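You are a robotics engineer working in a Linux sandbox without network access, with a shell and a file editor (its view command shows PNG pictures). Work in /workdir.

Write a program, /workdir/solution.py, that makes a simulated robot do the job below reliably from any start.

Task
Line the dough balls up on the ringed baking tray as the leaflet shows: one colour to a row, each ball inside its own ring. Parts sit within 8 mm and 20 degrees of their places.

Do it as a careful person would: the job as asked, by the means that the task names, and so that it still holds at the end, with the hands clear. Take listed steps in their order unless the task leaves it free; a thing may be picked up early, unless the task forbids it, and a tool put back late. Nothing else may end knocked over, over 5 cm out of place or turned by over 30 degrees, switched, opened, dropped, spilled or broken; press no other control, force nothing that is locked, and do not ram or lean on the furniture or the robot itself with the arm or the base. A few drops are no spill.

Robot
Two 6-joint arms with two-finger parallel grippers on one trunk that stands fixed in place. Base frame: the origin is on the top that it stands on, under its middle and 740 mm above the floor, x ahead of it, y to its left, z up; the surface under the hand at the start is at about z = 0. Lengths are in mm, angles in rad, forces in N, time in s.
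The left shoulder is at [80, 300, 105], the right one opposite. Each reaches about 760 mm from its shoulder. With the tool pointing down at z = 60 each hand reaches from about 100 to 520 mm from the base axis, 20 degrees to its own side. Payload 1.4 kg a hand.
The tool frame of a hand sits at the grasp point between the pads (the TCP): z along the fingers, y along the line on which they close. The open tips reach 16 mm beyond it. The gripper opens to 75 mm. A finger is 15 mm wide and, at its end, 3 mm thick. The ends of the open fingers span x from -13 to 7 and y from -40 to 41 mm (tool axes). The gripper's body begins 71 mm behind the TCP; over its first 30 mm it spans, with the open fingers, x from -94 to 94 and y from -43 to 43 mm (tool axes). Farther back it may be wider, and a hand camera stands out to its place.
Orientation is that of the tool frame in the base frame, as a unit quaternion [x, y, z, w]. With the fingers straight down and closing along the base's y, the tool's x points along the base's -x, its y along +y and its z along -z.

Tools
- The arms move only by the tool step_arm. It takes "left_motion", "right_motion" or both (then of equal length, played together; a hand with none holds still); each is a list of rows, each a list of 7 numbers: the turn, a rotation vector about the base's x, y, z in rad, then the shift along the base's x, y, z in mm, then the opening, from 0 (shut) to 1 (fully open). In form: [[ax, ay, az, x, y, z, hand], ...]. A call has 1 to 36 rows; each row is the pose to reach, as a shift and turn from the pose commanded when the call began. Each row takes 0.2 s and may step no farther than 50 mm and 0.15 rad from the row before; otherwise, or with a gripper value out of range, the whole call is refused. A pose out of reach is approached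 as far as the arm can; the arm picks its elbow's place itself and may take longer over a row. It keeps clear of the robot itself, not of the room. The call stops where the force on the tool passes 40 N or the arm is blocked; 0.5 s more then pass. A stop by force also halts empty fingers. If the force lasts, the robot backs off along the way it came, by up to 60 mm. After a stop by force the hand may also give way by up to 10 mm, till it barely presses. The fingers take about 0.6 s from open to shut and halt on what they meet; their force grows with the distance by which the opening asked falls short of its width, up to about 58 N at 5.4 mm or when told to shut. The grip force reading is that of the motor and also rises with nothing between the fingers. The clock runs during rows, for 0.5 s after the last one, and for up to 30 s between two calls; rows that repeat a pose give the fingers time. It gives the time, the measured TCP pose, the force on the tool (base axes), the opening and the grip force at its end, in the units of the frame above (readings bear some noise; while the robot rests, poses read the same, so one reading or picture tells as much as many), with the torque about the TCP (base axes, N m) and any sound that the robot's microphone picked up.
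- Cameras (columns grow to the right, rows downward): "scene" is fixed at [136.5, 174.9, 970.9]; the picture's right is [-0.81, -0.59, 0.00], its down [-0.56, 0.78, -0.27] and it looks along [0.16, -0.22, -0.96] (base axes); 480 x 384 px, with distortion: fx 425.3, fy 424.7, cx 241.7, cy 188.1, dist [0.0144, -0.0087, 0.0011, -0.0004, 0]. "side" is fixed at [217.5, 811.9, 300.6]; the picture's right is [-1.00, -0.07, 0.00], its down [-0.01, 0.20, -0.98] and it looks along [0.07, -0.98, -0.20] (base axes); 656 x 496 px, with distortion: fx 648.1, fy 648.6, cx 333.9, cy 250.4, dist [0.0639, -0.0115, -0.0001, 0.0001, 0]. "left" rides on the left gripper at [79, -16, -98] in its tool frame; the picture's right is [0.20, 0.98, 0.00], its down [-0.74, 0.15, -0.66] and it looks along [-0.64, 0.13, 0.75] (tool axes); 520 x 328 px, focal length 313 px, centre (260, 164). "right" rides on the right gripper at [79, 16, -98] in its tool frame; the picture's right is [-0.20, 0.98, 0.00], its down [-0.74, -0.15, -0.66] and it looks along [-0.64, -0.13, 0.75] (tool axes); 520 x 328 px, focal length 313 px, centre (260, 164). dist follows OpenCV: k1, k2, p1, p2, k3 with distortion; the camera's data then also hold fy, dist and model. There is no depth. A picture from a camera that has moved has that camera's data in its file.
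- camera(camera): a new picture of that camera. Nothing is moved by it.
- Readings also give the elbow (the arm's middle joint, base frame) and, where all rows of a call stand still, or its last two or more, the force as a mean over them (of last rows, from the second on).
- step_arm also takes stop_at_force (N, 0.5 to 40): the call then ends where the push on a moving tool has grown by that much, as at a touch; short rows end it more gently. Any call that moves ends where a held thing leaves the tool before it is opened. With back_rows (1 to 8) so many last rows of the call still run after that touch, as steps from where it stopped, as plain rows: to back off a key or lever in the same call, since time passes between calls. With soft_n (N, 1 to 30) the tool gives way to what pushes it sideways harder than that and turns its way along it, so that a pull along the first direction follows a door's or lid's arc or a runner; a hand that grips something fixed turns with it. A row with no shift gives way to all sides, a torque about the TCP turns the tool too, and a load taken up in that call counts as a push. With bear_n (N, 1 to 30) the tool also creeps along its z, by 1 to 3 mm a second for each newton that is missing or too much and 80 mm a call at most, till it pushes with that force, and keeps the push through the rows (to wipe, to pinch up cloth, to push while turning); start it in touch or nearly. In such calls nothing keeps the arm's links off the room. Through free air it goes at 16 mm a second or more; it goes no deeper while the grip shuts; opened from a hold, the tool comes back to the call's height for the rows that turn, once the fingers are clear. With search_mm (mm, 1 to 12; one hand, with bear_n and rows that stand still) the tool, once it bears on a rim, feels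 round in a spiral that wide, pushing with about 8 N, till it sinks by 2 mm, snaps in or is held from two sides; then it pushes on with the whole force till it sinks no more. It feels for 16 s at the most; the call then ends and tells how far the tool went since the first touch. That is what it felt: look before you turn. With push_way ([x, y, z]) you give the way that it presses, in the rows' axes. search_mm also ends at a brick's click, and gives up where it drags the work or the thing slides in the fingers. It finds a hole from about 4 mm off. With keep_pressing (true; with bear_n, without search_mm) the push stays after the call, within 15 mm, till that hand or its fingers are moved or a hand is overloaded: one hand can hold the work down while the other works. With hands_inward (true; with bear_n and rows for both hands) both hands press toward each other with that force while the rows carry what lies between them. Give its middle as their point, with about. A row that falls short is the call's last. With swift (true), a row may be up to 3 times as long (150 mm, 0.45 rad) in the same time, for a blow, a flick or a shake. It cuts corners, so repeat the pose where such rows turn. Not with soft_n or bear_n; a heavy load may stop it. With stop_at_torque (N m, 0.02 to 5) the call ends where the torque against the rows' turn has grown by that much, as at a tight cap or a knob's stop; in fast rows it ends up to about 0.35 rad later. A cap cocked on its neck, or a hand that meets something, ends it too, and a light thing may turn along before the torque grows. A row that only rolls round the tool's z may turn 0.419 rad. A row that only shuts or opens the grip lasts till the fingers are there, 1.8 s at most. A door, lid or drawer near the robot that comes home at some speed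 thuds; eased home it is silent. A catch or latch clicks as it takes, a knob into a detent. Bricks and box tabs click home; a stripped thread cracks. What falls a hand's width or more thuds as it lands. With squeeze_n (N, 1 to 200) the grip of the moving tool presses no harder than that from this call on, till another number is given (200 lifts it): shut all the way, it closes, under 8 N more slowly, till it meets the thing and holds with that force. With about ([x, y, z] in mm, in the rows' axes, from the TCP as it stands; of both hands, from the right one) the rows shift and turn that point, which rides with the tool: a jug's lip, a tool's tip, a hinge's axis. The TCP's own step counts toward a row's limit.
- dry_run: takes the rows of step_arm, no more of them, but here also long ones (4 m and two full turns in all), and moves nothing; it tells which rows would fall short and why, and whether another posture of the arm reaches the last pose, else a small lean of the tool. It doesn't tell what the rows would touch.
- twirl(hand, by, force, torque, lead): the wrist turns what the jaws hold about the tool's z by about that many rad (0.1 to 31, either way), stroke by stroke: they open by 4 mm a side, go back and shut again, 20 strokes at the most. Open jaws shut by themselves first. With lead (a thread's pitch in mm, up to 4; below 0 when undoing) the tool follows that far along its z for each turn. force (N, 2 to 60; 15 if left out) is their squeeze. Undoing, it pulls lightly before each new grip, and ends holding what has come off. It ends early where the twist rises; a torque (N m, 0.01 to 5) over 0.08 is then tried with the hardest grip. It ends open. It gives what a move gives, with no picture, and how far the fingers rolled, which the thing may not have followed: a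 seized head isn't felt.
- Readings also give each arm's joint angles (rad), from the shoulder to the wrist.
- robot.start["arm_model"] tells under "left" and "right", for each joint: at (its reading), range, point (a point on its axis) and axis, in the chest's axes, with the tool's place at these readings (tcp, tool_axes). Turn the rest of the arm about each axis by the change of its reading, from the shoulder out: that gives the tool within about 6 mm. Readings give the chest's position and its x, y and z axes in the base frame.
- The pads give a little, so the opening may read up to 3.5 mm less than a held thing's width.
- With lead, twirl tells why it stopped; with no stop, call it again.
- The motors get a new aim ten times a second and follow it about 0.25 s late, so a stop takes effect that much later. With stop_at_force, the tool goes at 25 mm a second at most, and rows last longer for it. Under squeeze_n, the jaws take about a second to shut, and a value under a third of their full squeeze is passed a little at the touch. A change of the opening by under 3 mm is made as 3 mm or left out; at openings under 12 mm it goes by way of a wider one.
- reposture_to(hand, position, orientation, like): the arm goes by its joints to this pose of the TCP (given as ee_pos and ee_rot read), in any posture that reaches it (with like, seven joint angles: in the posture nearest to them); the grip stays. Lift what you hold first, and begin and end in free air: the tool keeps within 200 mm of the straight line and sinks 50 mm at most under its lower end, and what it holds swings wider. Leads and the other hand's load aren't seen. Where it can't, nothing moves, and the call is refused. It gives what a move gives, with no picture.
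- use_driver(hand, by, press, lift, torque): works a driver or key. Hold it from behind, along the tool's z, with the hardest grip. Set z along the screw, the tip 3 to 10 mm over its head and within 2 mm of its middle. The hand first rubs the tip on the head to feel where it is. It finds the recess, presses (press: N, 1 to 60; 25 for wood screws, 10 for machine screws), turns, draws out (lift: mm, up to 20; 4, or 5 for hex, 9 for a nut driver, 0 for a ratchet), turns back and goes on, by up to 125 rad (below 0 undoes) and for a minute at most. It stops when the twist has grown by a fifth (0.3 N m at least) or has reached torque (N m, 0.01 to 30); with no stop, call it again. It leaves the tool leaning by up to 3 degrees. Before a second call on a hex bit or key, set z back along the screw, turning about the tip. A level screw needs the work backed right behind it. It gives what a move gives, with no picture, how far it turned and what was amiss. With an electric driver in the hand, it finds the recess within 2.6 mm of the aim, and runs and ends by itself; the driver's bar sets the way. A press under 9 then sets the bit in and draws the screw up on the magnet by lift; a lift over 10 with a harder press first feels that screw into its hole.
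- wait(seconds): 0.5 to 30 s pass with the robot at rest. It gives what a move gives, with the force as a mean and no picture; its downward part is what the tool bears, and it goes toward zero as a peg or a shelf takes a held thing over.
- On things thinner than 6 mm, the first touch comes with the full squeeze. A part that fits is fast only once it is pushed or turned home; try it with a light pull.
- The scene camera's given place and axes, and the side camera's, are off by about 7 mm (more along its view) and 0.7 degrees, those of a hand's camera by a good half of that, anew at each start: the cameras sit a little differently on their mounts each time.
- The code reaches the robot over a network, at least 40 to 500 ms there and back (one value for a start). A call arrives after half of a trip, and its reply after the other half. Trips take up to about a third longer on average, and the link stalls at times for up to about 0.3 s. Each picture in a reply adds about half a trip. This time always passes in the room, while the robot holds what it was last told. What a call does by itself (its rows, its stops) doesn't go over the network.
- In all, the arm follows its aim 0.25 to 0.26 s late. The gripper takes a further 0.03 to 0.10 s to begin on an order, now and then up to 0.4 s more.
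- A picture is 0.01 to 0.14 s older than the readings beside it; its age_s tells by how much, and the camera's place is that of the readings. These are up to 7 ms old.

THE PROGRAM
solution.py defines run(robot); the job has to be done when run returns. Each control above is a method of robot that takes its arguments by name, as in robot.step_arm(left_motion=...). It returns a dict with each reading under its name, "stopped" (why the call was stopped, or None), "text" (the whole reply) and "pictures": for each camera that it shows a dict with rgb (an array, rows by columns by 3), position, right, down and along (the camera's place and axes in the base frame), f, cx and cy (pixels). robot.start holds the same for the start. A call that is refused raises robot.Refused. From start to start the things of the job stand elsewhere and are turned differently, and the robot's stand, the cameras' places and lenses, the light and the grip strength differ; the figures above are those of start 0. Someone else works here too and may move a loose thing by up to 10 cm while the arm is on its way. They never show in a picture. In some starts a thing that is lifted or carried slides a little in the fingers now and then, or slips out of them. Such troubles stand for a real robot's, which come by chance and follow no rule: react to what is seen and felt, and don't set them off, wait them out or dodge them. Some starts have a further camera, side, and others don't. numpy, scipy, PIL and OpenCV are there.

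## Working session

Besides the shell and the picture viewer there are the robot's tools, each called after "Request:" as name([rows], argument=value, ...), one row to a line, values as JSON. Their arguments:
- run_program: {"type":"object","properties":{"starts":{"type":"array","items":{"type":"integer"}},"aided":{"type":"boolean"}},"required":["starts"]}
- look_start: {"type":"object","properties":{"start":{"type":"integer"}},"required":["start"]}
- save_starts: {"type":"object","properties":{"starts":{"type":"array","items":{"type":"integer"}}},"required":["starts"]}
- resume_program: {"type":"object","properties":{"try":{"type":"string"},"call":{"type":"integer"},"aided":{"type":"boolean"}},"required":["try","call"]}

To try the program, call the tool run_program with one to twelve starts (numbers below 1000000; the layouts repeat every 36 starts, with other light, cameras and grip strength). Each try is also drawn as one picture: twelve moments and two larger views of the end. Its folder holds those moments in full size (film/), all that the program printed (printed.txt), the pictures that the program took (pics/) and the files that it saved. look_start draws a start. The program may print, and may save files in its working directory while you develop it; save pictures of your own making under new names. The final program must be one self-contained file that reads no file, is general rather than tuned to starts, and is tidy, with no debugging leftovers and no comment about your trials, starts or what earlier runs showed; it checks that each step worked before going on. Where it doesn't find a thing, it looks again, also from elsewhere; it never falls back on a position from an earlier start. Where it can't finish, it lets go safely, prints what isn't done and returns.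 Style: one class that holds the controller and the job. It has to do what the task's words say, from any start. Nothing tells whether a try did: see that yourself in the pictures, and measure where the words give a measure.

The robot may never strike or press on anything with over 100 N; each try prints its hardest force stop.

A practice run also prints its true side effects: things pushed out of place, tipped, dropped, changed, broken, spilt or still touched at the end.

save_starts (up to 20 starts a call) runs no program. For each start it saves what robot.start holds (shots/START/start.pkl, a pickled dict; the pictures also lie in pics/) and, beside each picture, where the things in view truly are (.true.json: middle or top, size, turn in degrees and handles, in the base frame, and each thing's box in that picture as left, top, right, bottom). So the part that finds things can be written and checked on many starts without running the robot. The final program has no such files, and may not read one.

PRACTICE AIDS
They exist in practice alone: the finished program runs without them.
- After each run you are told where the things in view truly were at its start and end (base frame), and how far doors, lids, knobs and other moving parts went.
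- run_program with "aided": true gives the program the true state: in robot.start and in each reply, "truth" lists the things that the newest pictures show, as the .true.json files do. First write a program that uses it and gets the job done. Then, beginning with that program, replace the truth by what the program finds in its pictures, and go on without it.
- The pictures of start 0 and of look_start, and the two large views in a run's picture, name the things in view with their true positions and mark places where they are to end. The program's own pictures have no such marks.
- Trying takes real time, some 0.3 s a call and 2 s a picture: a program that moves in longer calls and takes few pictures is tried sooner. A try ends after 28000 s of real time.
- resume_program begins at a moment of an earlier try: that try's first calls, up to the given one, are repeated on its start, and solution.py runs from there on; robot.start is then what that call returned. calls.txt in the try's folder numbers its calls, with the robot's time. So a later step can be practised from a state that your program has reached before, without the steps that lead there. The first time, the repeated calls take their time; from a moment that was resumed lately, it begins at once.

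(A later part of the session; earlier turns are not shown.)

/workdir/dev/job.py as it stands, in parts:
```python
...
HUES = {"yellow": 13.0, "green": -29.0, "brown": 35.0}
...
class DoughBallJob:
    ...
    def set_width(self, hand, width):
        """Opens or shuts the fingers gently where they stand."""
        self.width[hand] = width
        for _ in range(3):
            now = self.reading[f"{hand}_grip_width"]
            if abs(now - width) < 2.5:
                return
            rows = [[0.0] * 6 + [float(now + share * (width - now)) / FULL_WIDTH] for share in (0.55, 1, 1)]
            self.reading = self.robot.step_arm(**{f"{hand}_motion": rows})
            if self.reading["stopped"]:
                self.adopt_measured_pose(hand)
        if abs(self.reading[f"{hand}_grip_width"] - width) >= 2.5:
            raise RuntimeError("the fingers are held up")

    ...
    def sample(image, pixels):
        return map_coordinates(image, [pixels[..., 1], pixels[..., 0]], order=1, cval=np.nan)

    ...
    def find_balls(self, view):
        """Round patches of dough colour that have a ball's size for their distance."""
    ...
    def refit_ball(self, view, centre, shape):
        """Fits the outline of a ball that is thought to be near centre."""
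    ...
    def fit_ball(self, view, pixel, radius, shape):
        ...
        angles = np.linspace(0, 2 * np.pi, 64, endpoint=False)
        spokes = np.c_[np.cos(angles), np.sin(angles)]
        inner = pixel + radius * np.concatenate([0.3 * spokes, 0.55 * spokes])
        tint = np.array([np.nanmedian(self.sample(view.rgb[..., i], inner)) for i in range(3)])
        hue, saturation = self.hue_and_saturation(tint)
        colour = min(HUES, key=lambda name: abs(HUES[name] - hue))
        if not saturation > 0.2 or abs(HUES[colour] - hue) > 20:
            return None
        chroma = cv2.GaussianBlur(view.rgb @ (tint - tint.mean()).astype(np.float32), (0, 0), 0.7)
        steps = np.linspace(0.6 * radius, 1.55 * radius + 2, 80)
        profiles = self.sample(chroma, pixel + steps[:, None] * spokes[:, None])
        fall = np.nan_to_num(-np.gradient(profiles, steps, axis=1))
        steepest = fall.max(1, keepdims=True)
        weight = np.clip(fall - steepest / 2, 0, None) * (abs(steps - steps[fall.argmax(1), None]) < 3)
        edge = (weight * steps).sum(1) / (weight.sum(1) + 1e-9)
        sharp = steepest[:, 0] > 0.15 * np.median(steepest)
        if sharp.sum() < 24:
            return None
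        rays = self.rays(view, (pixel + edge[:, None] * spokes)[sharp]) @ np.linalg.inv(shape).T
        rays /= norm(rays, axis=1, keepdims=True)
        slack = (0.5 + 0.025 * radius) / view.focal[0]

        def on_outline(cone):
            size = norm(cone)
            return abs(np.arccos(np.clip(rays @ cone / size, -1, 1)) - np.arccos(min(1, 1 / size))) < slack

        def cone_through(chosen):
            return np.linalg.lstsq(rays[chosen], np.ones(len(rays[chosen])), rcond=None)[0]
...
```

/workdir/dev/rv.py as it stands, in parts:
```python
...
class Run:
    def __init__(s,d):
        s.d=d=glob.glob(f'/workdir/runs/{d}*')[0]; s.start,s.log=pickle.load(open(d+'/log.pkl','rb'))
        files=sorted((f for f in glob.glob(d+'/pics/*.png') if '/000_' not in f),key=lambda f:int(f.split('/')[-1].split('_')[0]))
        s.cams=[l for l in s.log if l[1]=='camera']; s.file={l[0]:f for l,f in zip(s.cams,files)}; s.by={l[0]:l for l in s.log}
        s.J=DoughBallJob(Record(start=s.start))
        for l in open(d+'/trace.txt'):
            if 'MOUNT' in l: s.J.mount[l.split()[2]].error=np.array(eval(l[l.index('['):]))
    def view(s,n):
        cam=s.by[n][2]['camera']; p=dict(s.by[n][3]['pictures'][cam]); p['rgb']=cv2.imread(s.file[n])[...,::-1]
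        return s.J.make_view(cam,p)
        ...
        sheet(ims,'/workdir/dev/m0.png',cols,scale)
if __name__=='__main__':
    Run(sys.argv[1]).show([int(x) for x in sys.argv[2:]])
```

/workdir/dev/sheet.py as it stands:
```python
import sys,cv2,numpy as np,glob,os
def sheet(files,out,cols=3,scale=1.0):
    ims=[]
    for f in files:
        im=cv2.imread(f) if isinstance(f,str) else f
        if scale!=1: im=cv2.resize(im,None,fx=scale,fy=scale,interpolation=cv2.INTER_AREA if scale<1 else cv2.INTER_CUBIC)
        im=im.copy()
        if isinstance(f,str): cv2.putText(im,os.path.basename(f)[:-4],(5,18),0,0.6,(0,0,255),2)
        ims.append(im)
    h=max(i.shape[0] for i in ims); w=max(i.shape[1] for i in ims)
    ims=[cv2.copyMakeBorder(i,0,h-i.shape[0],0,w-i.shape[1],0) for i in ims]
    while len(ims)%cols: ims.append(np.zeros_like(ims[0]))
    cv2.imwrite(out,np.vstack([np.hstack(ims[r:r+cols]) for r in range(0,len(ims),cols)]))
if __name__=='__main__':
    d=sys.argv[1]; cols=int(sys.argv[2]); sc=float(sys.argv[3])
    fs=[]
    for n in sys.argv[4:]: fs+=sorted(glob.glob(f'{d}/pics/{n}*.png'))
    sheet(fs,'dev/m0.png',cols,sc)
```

```bash
cd /workdir && cat > dev/p3.py <<'E'
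import sys,re; sys.path.insert(0,'dev')
from rv import *
import job
def variant(mode):
    src=open('dev/job.py').read()
    a=src.index('        chroma = cv2.GaussianBlur(view.rgb @'); b=src.index('        steepest = fall.max(1')
    if mode=='lin': return job.DoughBallJob
    body='''        steps = np.linspace(0.6 * radius, 1.55 * radius + 2, 80)
        along = pixel + steps[:, None] * spokes[:, None]
        rgb = cv2.GaussianBlur(view.rgb, (0, 0), 0.7)
        profiles = np.stack([self.sample(rgb[..., i], along) for i in range(3)], -1)
        logs = np.log(tint + 12)
        purity = np.log(profiles + 12) @ (logs - logs.mean())
        ds = steps[1] - steps[0]
        from scipy.ndimage import gaussian_filter1d as g1
        paling = np.nan_to_num(-np.gradient(purity, axis=1))
        grad = np.nan_to_num(norm(np.gradient(profiles, axis=1), axis=2))
'''+{'log':'        fall = paling\n',
     'prod':'        fall = np.clip(g1(paling, 1.5 / ds, axis=1), 0, None) * grad\n',
     'prod1':'        fall = np.clip(g1(paling, 0.8 / ds, axis=1), 0, None) * grad\n',
     'prod3':'        fall = np.clip(g1(paling, 2.5 / ds, axis=1), 0, None) * grad\n'}[mode]
    ns={}; exec(src[:a]+body+src[b:],ns); return ns['DoughBallJob']
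if __name__=='__main__':
  runs=[Run(d) for d in sys.argv[2:]]
  for mode in sys.argv[1].split(','):
    C=variant(mode); E={c:[] for c in HUES}; H=[]
    for R in runs:
      J=C(Record(start=R.start)); J.mount=R.J.mount; pre=None; last=None
      for n,name,k,r in R.log:
        if name=='step_arm': last=r
        if name!='camera' or k['camera']=='scene' or 'truth' not in r: continue
        h=k['camera']; v=R.view(n); w=last[h+'_grip_width']
        if v.tcp[2]>80: continue
        if w<27:
            if pre is None: continue
            b=J.refit_ball(v,v.tcp+v.turn.apply(pre*(1,0,1)),v.turn.as_matrix()@np.diag([13.5,w/2+.3,12.6]))
            if b is not None: H.append((*(v.turn.inv().apply(b.centre-v.tcp)-pre*(1,0,1)),b.roundness))
            continue
        B=[b for b in J.find_balls(v) if b.roundness>.8 and norm(b.centre-v.position)<260]
        for b in B:
            if norm(b.centre-v.tcp)<15: pre=v.turn.inv().apply(b.centre-v.tcp)
        T=np.array([t['centre'] for t in r['truth'] if 'ball' in t['name']],float).reshape(-1,3); T[:,2]=15.6
        if len(B)<4 or len(T)<4: continue
        P=np.array([b.centre for b in B]); m=norm(P[:,None,:2]-T[:,:2],axis=2).argmin(1); D=P-v.position; U=D/norm(D,axis=1)[:,None]
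        f=lambda x:Rotation.from_rotvec(x[:3]/100).apply(T[m]-v.tcp)+v.tcp+x[3:]-v.position
        o=least_squares(lambda x:np.r_[np.cross(f(x),U).ravel(),.03*x],np.zeros(6))
        if abs(o.fun[:-6]).max()>1.2: continue
        for b,d,t in zip(B,D,f(o.x)):
            if norm(t)<200: E[b.colour].append(100*(norm(d)/norm(t)-1))
    H=np.array(H)
    print(mode,' '.join('%s n%d %.1f+-%.1f[%.1f %.1f]'%(c[0],len(e),np.median(e),np.std(e),min(e),max(e)) for c,e in E.items() if e),'| held n',len(H),np.median(H,0),H.std(0),np.percentile(H[:,0],[2,98]))
E
python3 dev/p3.py lin,log,prod1,prod,prod3 009
```

```text
lin y n23 1.6+-0.6[0.9 3.1] g n21 1.8+-1.0[-0.1 4.1] b n21 4.2+-1.1[1.8 4.9] | held n 49 [ 0.56  0.73 -1.    0.8 ] [0.75 0.38 1.13 0.1 ] [-0.95  1.74]
log y n27 1.7+-0.9[-0.4 3.9] g n24 2.5+-1.1[1.9 5.7] b n22 5.0+-1.0[3.1 6.7] | held n 49 [-0.15  1.06 -0.43  0.8 ] [1.5  0.37 1.88 0.1 ] [-2.36  3.62]
prod1 y n27 1.1+-0.8[-0.7 2.6] g n22 0.9+-0.8[0.2 3.9] b n24 1.8+-0.8[0.7 3.3] | held n 49 [ 0.42  0.77 -0.7   0.84] [0.99 0.32 1.33 0.09] [-1.61  1.98]
prod y n27 1.0+-0.8[-0.2 2.8] g n22 0.7+-0.6[-0.1 2.4] b n24 1.4+-0.7[0.2 2.7] | held n 49 [ 0.71  0.66 -1.15  0.88] [1.   0.31 1.37 0.09] [-1.48  1.96]
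prod3 y n27 1.0+-1.0[-0.5 3.1] g n24 0.6+-0.8[-0.5 3.0] b n24 1.0+-0.7[0.0 2.3] | held n 49 [ 0.94  0.64 -1.39  0.88] [1.12 0.35 1.54 0.09] [-1.67  2.7 ]
```

```bash
cd /workdir; wc -l dev/job.py dev/tail.py; sed -n 1,420p dev/job.py
```

```text
  951 dev/job.py
   48 dev/tail.py
  999 total
"""Lines the dough balls up on the ringed baking tray, one colour to a row.

The scene camera gives a coarse map of the trays and the balls. Each pick and
each set-down is then steered by the camera on the hand. A ball that no arm can
take all the way is put down where both arms reach, and the other arm takes it on.
Lengths are in mm and angles in rad. A stance is (x, y, z, lean, roll): the TCP,
how far the fingers point away from the arm's base, and their turn about themselves.
"""
from itertools import product
from types import SimpleNamespace as Record

import cv2
import numpy as np
from numpy.linalg import norm
from scipy.ndimage import binary_fill_holes, map_coordinates, maximum_filter
from scipy.optimize import least_squares
from scipy.sparse.csgraph import connected_components
from scipy.spatial.transform import Rotation

UP = np.array([0.0, 0.0, 1.0])

# The leaflet: colours (with their hues) in the order of its steps, from the far row to the near one.
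HUES = {"yellow": 13.0, "green": -29.0, "brown": 35.0}
PER_ROW = 5
RING_COLOURS = [colour for colour in HUES for _ in range(PER_ROW)]

# The things.
BALL_AXES = np.array([13.5, 13.5, 12.6])
FLOOR_Z, RIM_Z = 3.0, 29.0
BALL_Z = FLOOR_Z + BALL_AXES[2]
RING_RADIUS = 19.8
RING_GRID = np.array([[52.0 * i, 60.0 * j, 0.0] for j in (1, 0, -1) for i in range(-2, 3)])
RINGED_HALF = np.array([144.5, 109.5])
SUPPLY_HALF = np.array([140.0, 140.0])
IN_RING = 5.0

# The robot.
SIDES = {"left": 1, "right": -1}
SHOULDER_OUT, SHOULDER_Z = 20.0, 105.0
UPPER_ARM, FOREARM, HAND_LENGTH, TCP_OFFSET = 264.0, 252.3, 240.3, 44.0
WRIST_BEND = np.radians(12)
FULL_WIDTH = 75.0
FINGERS_DOWN = Rotation.from_quat([0, 1, 0, 0])
FINGER_EDGE = [(-5, 16), (7, 16), (-13, 7), (-2, 7), (8, 7), (-20, 0), (-6, 0), (8, 0),
               (-25, -8), (-8, -8), (9, -8), (-33, -20), (9, -20)]
HAND_OUTLINE = [(-94, -45, -85), (-94, 0, -85), (-94, 45, -85), (-44, -60, -85), (-44, 60, -85),
                (8, -60, -85), (8, 60, -85), (50, 0, -110), (100, -20, -105), (100, 20, -105)]
# How near to its own base the left hand gets, by roll in degrees; the right hand is its mirror image.
NEAR_LIMIT = ((-105, -88, -60, -45, -30, -15, 0, 15, 33, 50, 70, 88, 105),
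              (152, 139, 129, 119, 108, 124, 164, 163, 136, 126, 132, 140, 153))

# How a ball is handled. The grip squeezes it well below the force that dents it.
GRIP_POINT = np.array([-2.0, 0.0, 7.5])
OPEN_WIDTH, GRIP_WIDTH = 46.0, 23.0
LOW_Z, HOVER_Z, HIGH_Z = BALL_Z + GRIP_POINT[2], 70.0, 200.0
ATTITUDES = np.radians(list(product((-10, -5, 0, 5, 10, 16),
                                    (0, 15, -15, 33, -33, 50, -50, 70, -70, 88, -88, 105, -105))))
EXTRA_MOVE_COST = 3.0

# Poses about an arm's base: radius, azimuth (outward positive), height and lean.
PARKED = ((380.0, 2.35, HIGH_Z, 0.35), (280.0, 1.5, HIGH_Z, 0.35))
ASIDE = (280.0, 0.9, HIGH_Z, 0.35)
SEARCH = [(210.0, azimuth, 170.0, 0.0) for azimuth in (1.1, 0.4, -0.3, -0.9)]


class DoughBallJob:
    """The controller and the job. A step that goes wrong raises RuntimeError."""

    def __init__(self, robot):
        self.robot = robot
        self.reading = robot.start
        self.base = {hand: np.array(robot.start["arm_model"][hand]["point"][0][:2]) for hand in SIDES}
        self.width = dict.fromkeys(SIDES, FULL_WIDTH)
        self.aim, self.stance, self.mount = {}, {}, {}
        for hand in SIDES:
            self.adopt_measured_pose(hand)
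            self.mount[hand] = self.nominal_mount(hand)
        self.active = "left"
        self.ringed = self.supply = self.rings = self.clutter = self.held = None
        self.balls, self.fixes, self.penalties = [], [], []

    # ------------------------------------------------------------------ the job

    def run(self):
        try:
            self.prepare()
            self.work()
        except (RuntimeError, self.robot.Refused) as trouble:
            print(f"Cannot go on: {trouble}.")
            self.let_go()
        self.report()

    def prepare(self):
        self.park(PARKED[0])
        for hand in SIDES:
            self.calibrate_mount(hand)
        self.survey()
        if self.supply is None or self.rings is None:
            raise RuntimeError("the trays are nowhere to be seen")
        self.register_map()

    def work(self):
        """Moves balls till a fresh survey finds nothing left to do."""
        setbacks, surveyed = 0, False
        for _ in range(100):
            move = self.next_move() if setbacks < 15 else None
            if move is None and surveyed:
                return
            surveyed = move is None or not self.attempt(move)
            if surveyed:
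                setbacks += 1
                self.survey()
        self.survey()

    def attempt(self, move):
        """Carries out one move; if it fails, lets go and makes that way of doing it less attractive."""
        place, attitude = move.ball.xy, move.pick
        try:
            self.pick(move)
            place, attitude = move.goal, move.place
            self.put_down(move.hand, move.goal, move.place, move.ring)
            return True
        except RuntimeError as trouble:
            print(f"Looking again: {trouble}.")
            alike = abs(ATTITUDES[:, 1] - ATTITUDES[attitude, 1]) < 0.4
            self.penalties.append(Record(hand=move.hand, xy=place, cost=1.5 * alike))
            self.let_go()
            return False

    def let_go(self):
        """Puts back what is still held, opens the fingers and lifts them clear."""
        hand = self.active
        try:
            if self.held is not None:
                self.lift(hand)
                self.put_down(hand, self.held.ball.xy, self.held.attitude, None)
        except (RuntimeError, self.robot.Refused) as trouble:
            print(f"Could not put the ball back: {trouble}.")
        try:
            if self.held is not None:
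                self.shift(hand, (LOW_Z + 4 - self.stance[hand][2]) * UP)
        except (RuntimeError, self.robot.Refused) as trouble:
            print(f"Could not lower the ball: {trouble}.")
        self.held = None
        try:
            self.set_width(hand, OPEN_WIDTH)
            self.lift(hand)
        except (RuntimeError, self.robot.Refused) as trouble:
            print(f"Could not lift the hand: {trouble}.")

    def report(self):
        missing = [RING_COLOURS[ring] for ring in self.empty_rings()]
        if not missing:
            print("Done: each ball lies in a ring of its colour's row.")
        for colour in HUES:
            if colour in missing:
                print(f"Not done: the {colour} row lacks {missing.count(colour)} of its {PER_ROW} balls.")

    # ------------------------------------------------------------------ picking and putting down

    def pick(self, move):
        hand, ball = move.hand, move.ball
        self.take_over(hand)
        self.travel({hand: self.stance_over(hand, ball.xy, move.pick)})
        view = self.look(hand)
        centre = self.identify(view, ball)
        for _ in range(8):
            miss = centre - view.tcp - view.turn.apply(GRIP_POINT)
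            if (abs(view.turn.inv().apply(miss)) < (2.5, 2.5, 2.0)).all():
                break
            self.close_in(hand, miss, pause_height=20.0)
            view = self.look(hand)
            centre = self.follow(view, ball.colour, centre)
        else:
            raise RuntimeError(f"the fingers do not come to rest round the {ball.colour} ball")
        self.fixes.append(Record(hand=hand, xy=ball.xy, offset=centre - np.r_[ball.xy, BALL_Z]))
        self.set_width(hand, GRIP_WIDTH)
        in_tool = view.turn.inv().apply(centre - view.tcp) * (1, 0, 1)
        self.held = Record(ball=ball, attitude=move.pick, in_tool=in_tool)
        self.lift(hand)

    def put_down(self, hand, goal, attitude, ring):
        """Sets the held ball down at goal on the map, by the printed ring if there is one."""
        ball = self.held.ball
        self.travel({hand: self.stance_over(hand, goal, attitude)})
        view = self.look(hand)
        centre = self.find_held_ball(view)
        rest = np.r_[goal, BALL_Z] + self.offset(hand, goal)
        if ring is not None:
            tray = self.find_ring(view, ring, rest - BALL_AXES[2] * UP)
            rest = tray.origin + BALL_AXES[2] * tray.turn.apply(UP)
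        for other in self.find_balls(view):
            if other.roundness > 0.5 and norm(other.centre - rest) < 33:
                raise RuntimeError("another ball lies where this one is to go")
        for count in range(8):
            gap = max(0.5, 4.5 - self.held.in_tool[2])
            miss = rest + gap * UP - centre
            if norm(miss[:2]) < 2.0 + 0.3 * count and abs(miss[2]) < 1.5:
                break
            self.close_in(hand, miss, pause_height=12.0)
            view = self.look(hand)
            centre = self.find_held_ball(view)
            if ring is not None:
                tray = self.follow_ring(view, ring, tray)
                rest = tray.origin + BALL_AXES[2] * tray.turn.apply(UP)
        else:
            raise RuntimeError(f"the {ball.colour} ball does not come to rest over its place")
        self.set_width(hand, OPEN_WIDTH)
        self.held, ball.xy = None, goal
        self.lift(hand)
        view = self.look(hand)
        centre = self.follow(view, ball.colour, rest)
        if ring is not None:
            self.fixes.append(Record(hand=hand, xy=goal, offset=rest - np.r_[goal, BALL_Z]))
            tray = self.follow_ring(view, ring, tray)
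            rest = tray.origin + BALL_AXES[2] * tray.turn.apply(UP)
            centre = self.at_height(view, centre, rest[2])
        ball.xy = goal + (centre - rest)[:2]

    def close_in(self, hand, miss, pause_height):
        """One step toward a place below; it pauses above it till the hand is well over it."""
        across, drop = norm(miss[:2]), -miss[2]
        stay = 0.0
        if drop > pause_height + 10 or (across > 7 and drop > 5):
            stay = min(drop, pause_height)
        gain = 1.0 if drop - stay > 5 else 0.75
        self.shift(hand, gain * (miss + stay * UP))

    def lift(self, hand):
        """Straight up: the joints' friction pushes a rising hand outward, so it aims a little inward."""
        rise = HOVER_Z - self.stance[hand][2]
        if rise > 5:
            inward = self.base[hand] - self.stance[hand][:2]
            self.shift(hand, np.r_[3 * inward / norm(inward), rise])

    def identify(self, view, ball):
        """The middle of this ball in a hand's view, provided its neighbours lie as the map has them."""
        seen = [other for other in self.find_balls(view) if other.roundness > 0.6]
        expected = ball.xy + self.offset(view.camera, ball.xy)[:2]
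        matches = [other for other in seen if other.colour == ball.colour and norm(other.centre[:2] - expected) < 25]
        if not matches:
            raise RuntimeError(f"the {ball.colour} ball is no longer where it was")
        centre = min(matches, key=lambda other: norm(other.centre[:2] - expected)).centre
        for other in seen:
            apart = (other.centre - centre)[:2]
            if norm(apart) < 50 and all(norm(known.xy - ball.xy - apart) > 12 for known in self.balls):
                raise RuntimeError(f"another ball has come near the {ball.colour} one")
        return centre

    def follow(self, view, colour, centre):
        """Finds a resting ball again. Its size gives its distance only roughly, so the old height counts too."""
        ball = self.refit_ball(view, centre, np.diag(BALL_AXES))
        if ball is None or ball.colour != colour or norm(ball.centre - centre) > 15:
            raise RuntimeError(f"the {colour} ball is no longer under the hand")
        return self.at_height(view, ball.centre, centre[2] + np.clip(0.6 * (ball.centre[2] - centre[2]), -2.5, 2.5))

    def find_held_ball(self, view):
        """The middle of the ball between the fingers, where it may have slid."""
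        held = self.held
        centre = view.tcp + view.turn.apply(held.in_tool)
        squeezed = np.diag([BALL_AXES[0], GRIP_WIDTH / 2 + 0.3, BALL_AXES[2]])
        ball = self.refit_ball(view, centre, view.turn.as_matrix() @ squeezed)
        if ball is None or ball.colour != held.ball.colour or norm(ball.centre - centre) > 20:
            self.held = None
            raise RuntimeError(f"the {held.ball.colour} ball has left the fingers")
        # A ball slides mostly along the fingers, so its bearing tells more than its size.
        eye, seen = view.turn.inv().apply([view.position - view.tcp, ball.centre - view.tcp])
        x = held.in_tool[0] + 0.2 * (seen[0] - held.in_tool[0])
        held.in_tool = eye + (seen - eye) * (x - eye[0]) / (seen[0] - eye[0])
        return view.tcp + view.turn.apply(held.in_tool)

    def find_ring(self, view, ring, expected):
        """The pose of the tray about this ring, provided it lies as the map has it."""
        lines, grid = self.dark_lines(view), RING_GRID - RING_GRID[ring]
        tilts = list(product(np.radians([-5, -2.5, 0, 2.5, 5]), repeat=2))
        yaws = self.ringed.yaw + np.radians(np.arange(-8, 9, 2))
        anywhere = self.search_rings(view, lines, expected, 140, grid, yaws, tilts)
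        if norm(anywhere.origin - expected) > 22:
            raise RuntimeError("the ringed tray is no longer where it was")
        return self.follow_ring(view, ring, anywhere)

    def follow_ring(self, view, ring, tray):
        tray = self.fit_rings(view, self.dark_lines(view), RING_GRID - RING_GRID[ring], tray.origin, tray.turn)
        if tray.found[ring] < 0.2 or tray.found.sum() < 0.5 * tray.visible[tray.visible > 0.7].sum():
            raise RuntimeError("the rings are not where they were")
        return tray

    # ------------------------------------------------------------------ the map

    def viewpoints(self):
        """Views of the table: from the scene camera with the arms out of the way, then from the hands."""
        for pose in PARKED:
            self.park(pose)
            yield self.look("scene")
        for hand in SIDES:
            for pose in SEARCH:
                self.travel({hand: self.stance_at(hand, *pose)})
                yield self.look(hand)
            self.travel({hand: self.stance_at(hand, *PARKED[0])})

    def survey(self):
        """Maps the trays and the balls anew, from as many viewpoints as it takes."""
        self.balls, self.rings = [], None
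        for view in self.viewpoints():
            seen = [Record(colour=ball.colour, roundness=ball.roundness, xy=self.on_map(view, ball.centre, BALL_Z))
                    for ball in self.find_balls(view) if ball.roundness > 0.6]
            if self.supply is None:
                self.map_supply_tray(seen)
            if self.rings is None:
                self.map_ringed_tray(view)
            if self.supply is not None:
                self.map_balls(seen, 12 if view.camera == "scene" else 40)
            if self.rings is not None and len(self.balls) == len(RING_GRID):
                break
        self.park(PARKED[0])

    def on_map(self, view, point, z):
        xy = self.at_height(view, point, z)[:2]
        return xy - self.offset(view.camera, xy)[:2] if view.camera in SIDES else xy

    def map_supply_tray(self, seen):
        """The balls start evenly spread over their tray, so their outline gives its middle and turn."""
        if len(seen) < 12:
            return
        places = np.array([ball.xy for ball in seen], np.float32)
        _, labels = connected_components(norm(places[:, None] - places, axis=2) < 80)
        batch = places[labels == np.bincount(labels).argmax()]
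        if len(batch) < 12:
            return
        outlines = [cv2.minAreaRect(np.delete(batch, stray, 0)) for stray in range(len(batch))]
        centre, _, degrees = min(outlines, key=lambda outline: outline[1][0] * outline[1][1])
        self.supply = Record(centre=np.array(centre), yaw=np.radians(degrees), half=SUPPLY_HALF)

    def map_ringed_tray(self, view):
        """Finds the grid of rings; some ring of each row and each column must be in sight."""
        lines = self.dark_lines(view)
        middle, half = (view.tcp[:2], 400) if view.camera in SIDES else ((300, 0), 800)
        guess = self.search_rings(view, lines, np.r_[middle, FLOOR_Z], half, RING_GRID,
                                  np.radians(np.arange(0, 180, 2)), [(0, 0)])
        tray = self.fit_rings(view, lines, RING_GRID, guess.origin, guess.turn)
        found = tray.found.reshape(len(HUES), PER_ROW) > 0.45
        if found.sum() < 10 or not (found.any(0).all() and found.any(1).all()):
            return
        rings = np.array([self.on_map(view, ring, FLOOR_Z) for ring in tray.origin + tray.turn.apply(RING_GRID)])
        centre = rings.mean(0)
        # The tray is the same both ways round: the first row is the far one, and stays the same row.
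        ahead = centre if self.ringed is None else self.ringed.first_row
        if (rings[:PER_ROW].mean(0) - centre) @ ahead < 0:
            rings = rings[::-1]
        along = rings[PER_ROW - 1::PER_ROW].mean(0) - rings[::PER_ROW].mean(0)
        self.rings = rings
        self.ringed = Record(centre=centre, yaw=np.arctan2(along[1], along[0]), half=RINGED_HALF,
                             first_row=rings[:PER_ROW].mean(0) - centre)

    def map_balls(self, seen, same_within):
        """Takes the likeliest balls of each colour; what else looks like dough at first sight never counts."""
        def stray(ball):
            return max(0.0, min(self.outside(tray, ball.xy) for tray in self.trays()))

        for ball in sorted(seen, key=lambda ball: stray(ball) + 100 * (1 - ball.roundness)):
            alike = [known for known in self.balls if known.colour == ball.colour]
            known = alike + [other for other in self.clutter or [] if other.colour == ball.colour]
            likely = stray(ball) == 0 or (stray(ball) < 150 and ball.roundness > 0.85)
            if likely and len(alike) < PER_ROW and all(norm(ball.xy - other.xy) > same_within for other in known):
                self.balls.append(ball)
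        if self.clutter is None:
            self.clutter = [ball for ball in seen if stray(ball) > 0 and all(ball is not known for known in self.balls)]

    def register_map(self):
        """Learns how far the scene camera's map is off by matching the balls' pattern in a hand's view."""
        hand = min(SIDES, key=lambda hand: norm(self.supply.centre - self.base[hand]))
        radius, azimuth = self.polar(hand, self.supply.centre)
        self.take_over(hand)
        for back in (60, 110, 10):
            self.travel({hand: self.stance_at(hand, max(radius - back, 200), SIDES[hand] * azimuth, 110.0, 0.0)})
            view = self.look(hand)
            seen = [ball for ball in self.find_balls(view) if ball.roundness > 0.7 and norm(ball.centre - view.tcp) < 220]
            pairs = [(known, ball) for known in self.balls for ball in seen if known.colour == ball.colour]
            shifts = np.array([ball.centre[:2] - known.xy for known, ball in pairs]).reshape(-1, 2)
            agree = (norm(shifts[:, None] - shifts, axis=2) < 14) & (norm(shifts, axis=1) < 75)
            if len(pairs) and agree.sum(1).max() >= max(3, 0.6 * len(seen)):
                shift = np.median(shifts[agree[agree.sum(1).argmax()]], 0)
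                self.fixes.append(Record(hand=None, xy=self.supply.centre, offset=np.r_[shift, 0.0]))
                return
        raise RuntimeError("the hand's camera does not see the balls that the scene camera shows")

    def offset(self, hand, xy):
        """How far the hand's readings lie from the map here, going by the visits nearby."""
        if not self.fixes:
            return np.zeros(3)
        trust = {hand: 1.0, None: 0.001}
        weights = [trust.get(fix.hand, 0.02) / (40 + norm(fix.xy - xy)) ** 3 for fix in self.fixes]
        return np.average([fix.offset for fix in self.fixes], 0, weights)

    def trays(self):
        return [tray for tray in (self.supply, self.ringed) if tray is not None]

    @staticmethod
    def outside(tray, xy):
        """How far points lie outside a tray's rim; below zero inside it."""
        cos, sin = np.cos(tray.yaw), np.sin(tray.yaw)
        return (abs((xy - tray.centre) @ [[cos, -sin], [sin, cos]]) - tray.half).max(-1)

    def home_of(self, ball):
        """The ring of its own row that the ball lies in, if any."""
        if self.rings is None:
            return None
        distances = norm(self.rings - ball.xy, axis=1)
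        ring = int(distances.argmin())
        return ring if distances[ring] < IN_RING and RING_COLOURS[ring] == ball.colour else None

    def empty_rings(self):
        filled = [self.home_of(ball) for ball in self.balls]
        return [ring for ring in range(len(RING_GRID)) if ring not in filled]

    # ------------------------------------------------------------------ planning

    def next_move(self):
        """The next move for the first row that can be taken further, checked by dry runs."""
        for colour in HUES if self.rings is not None else ():
```

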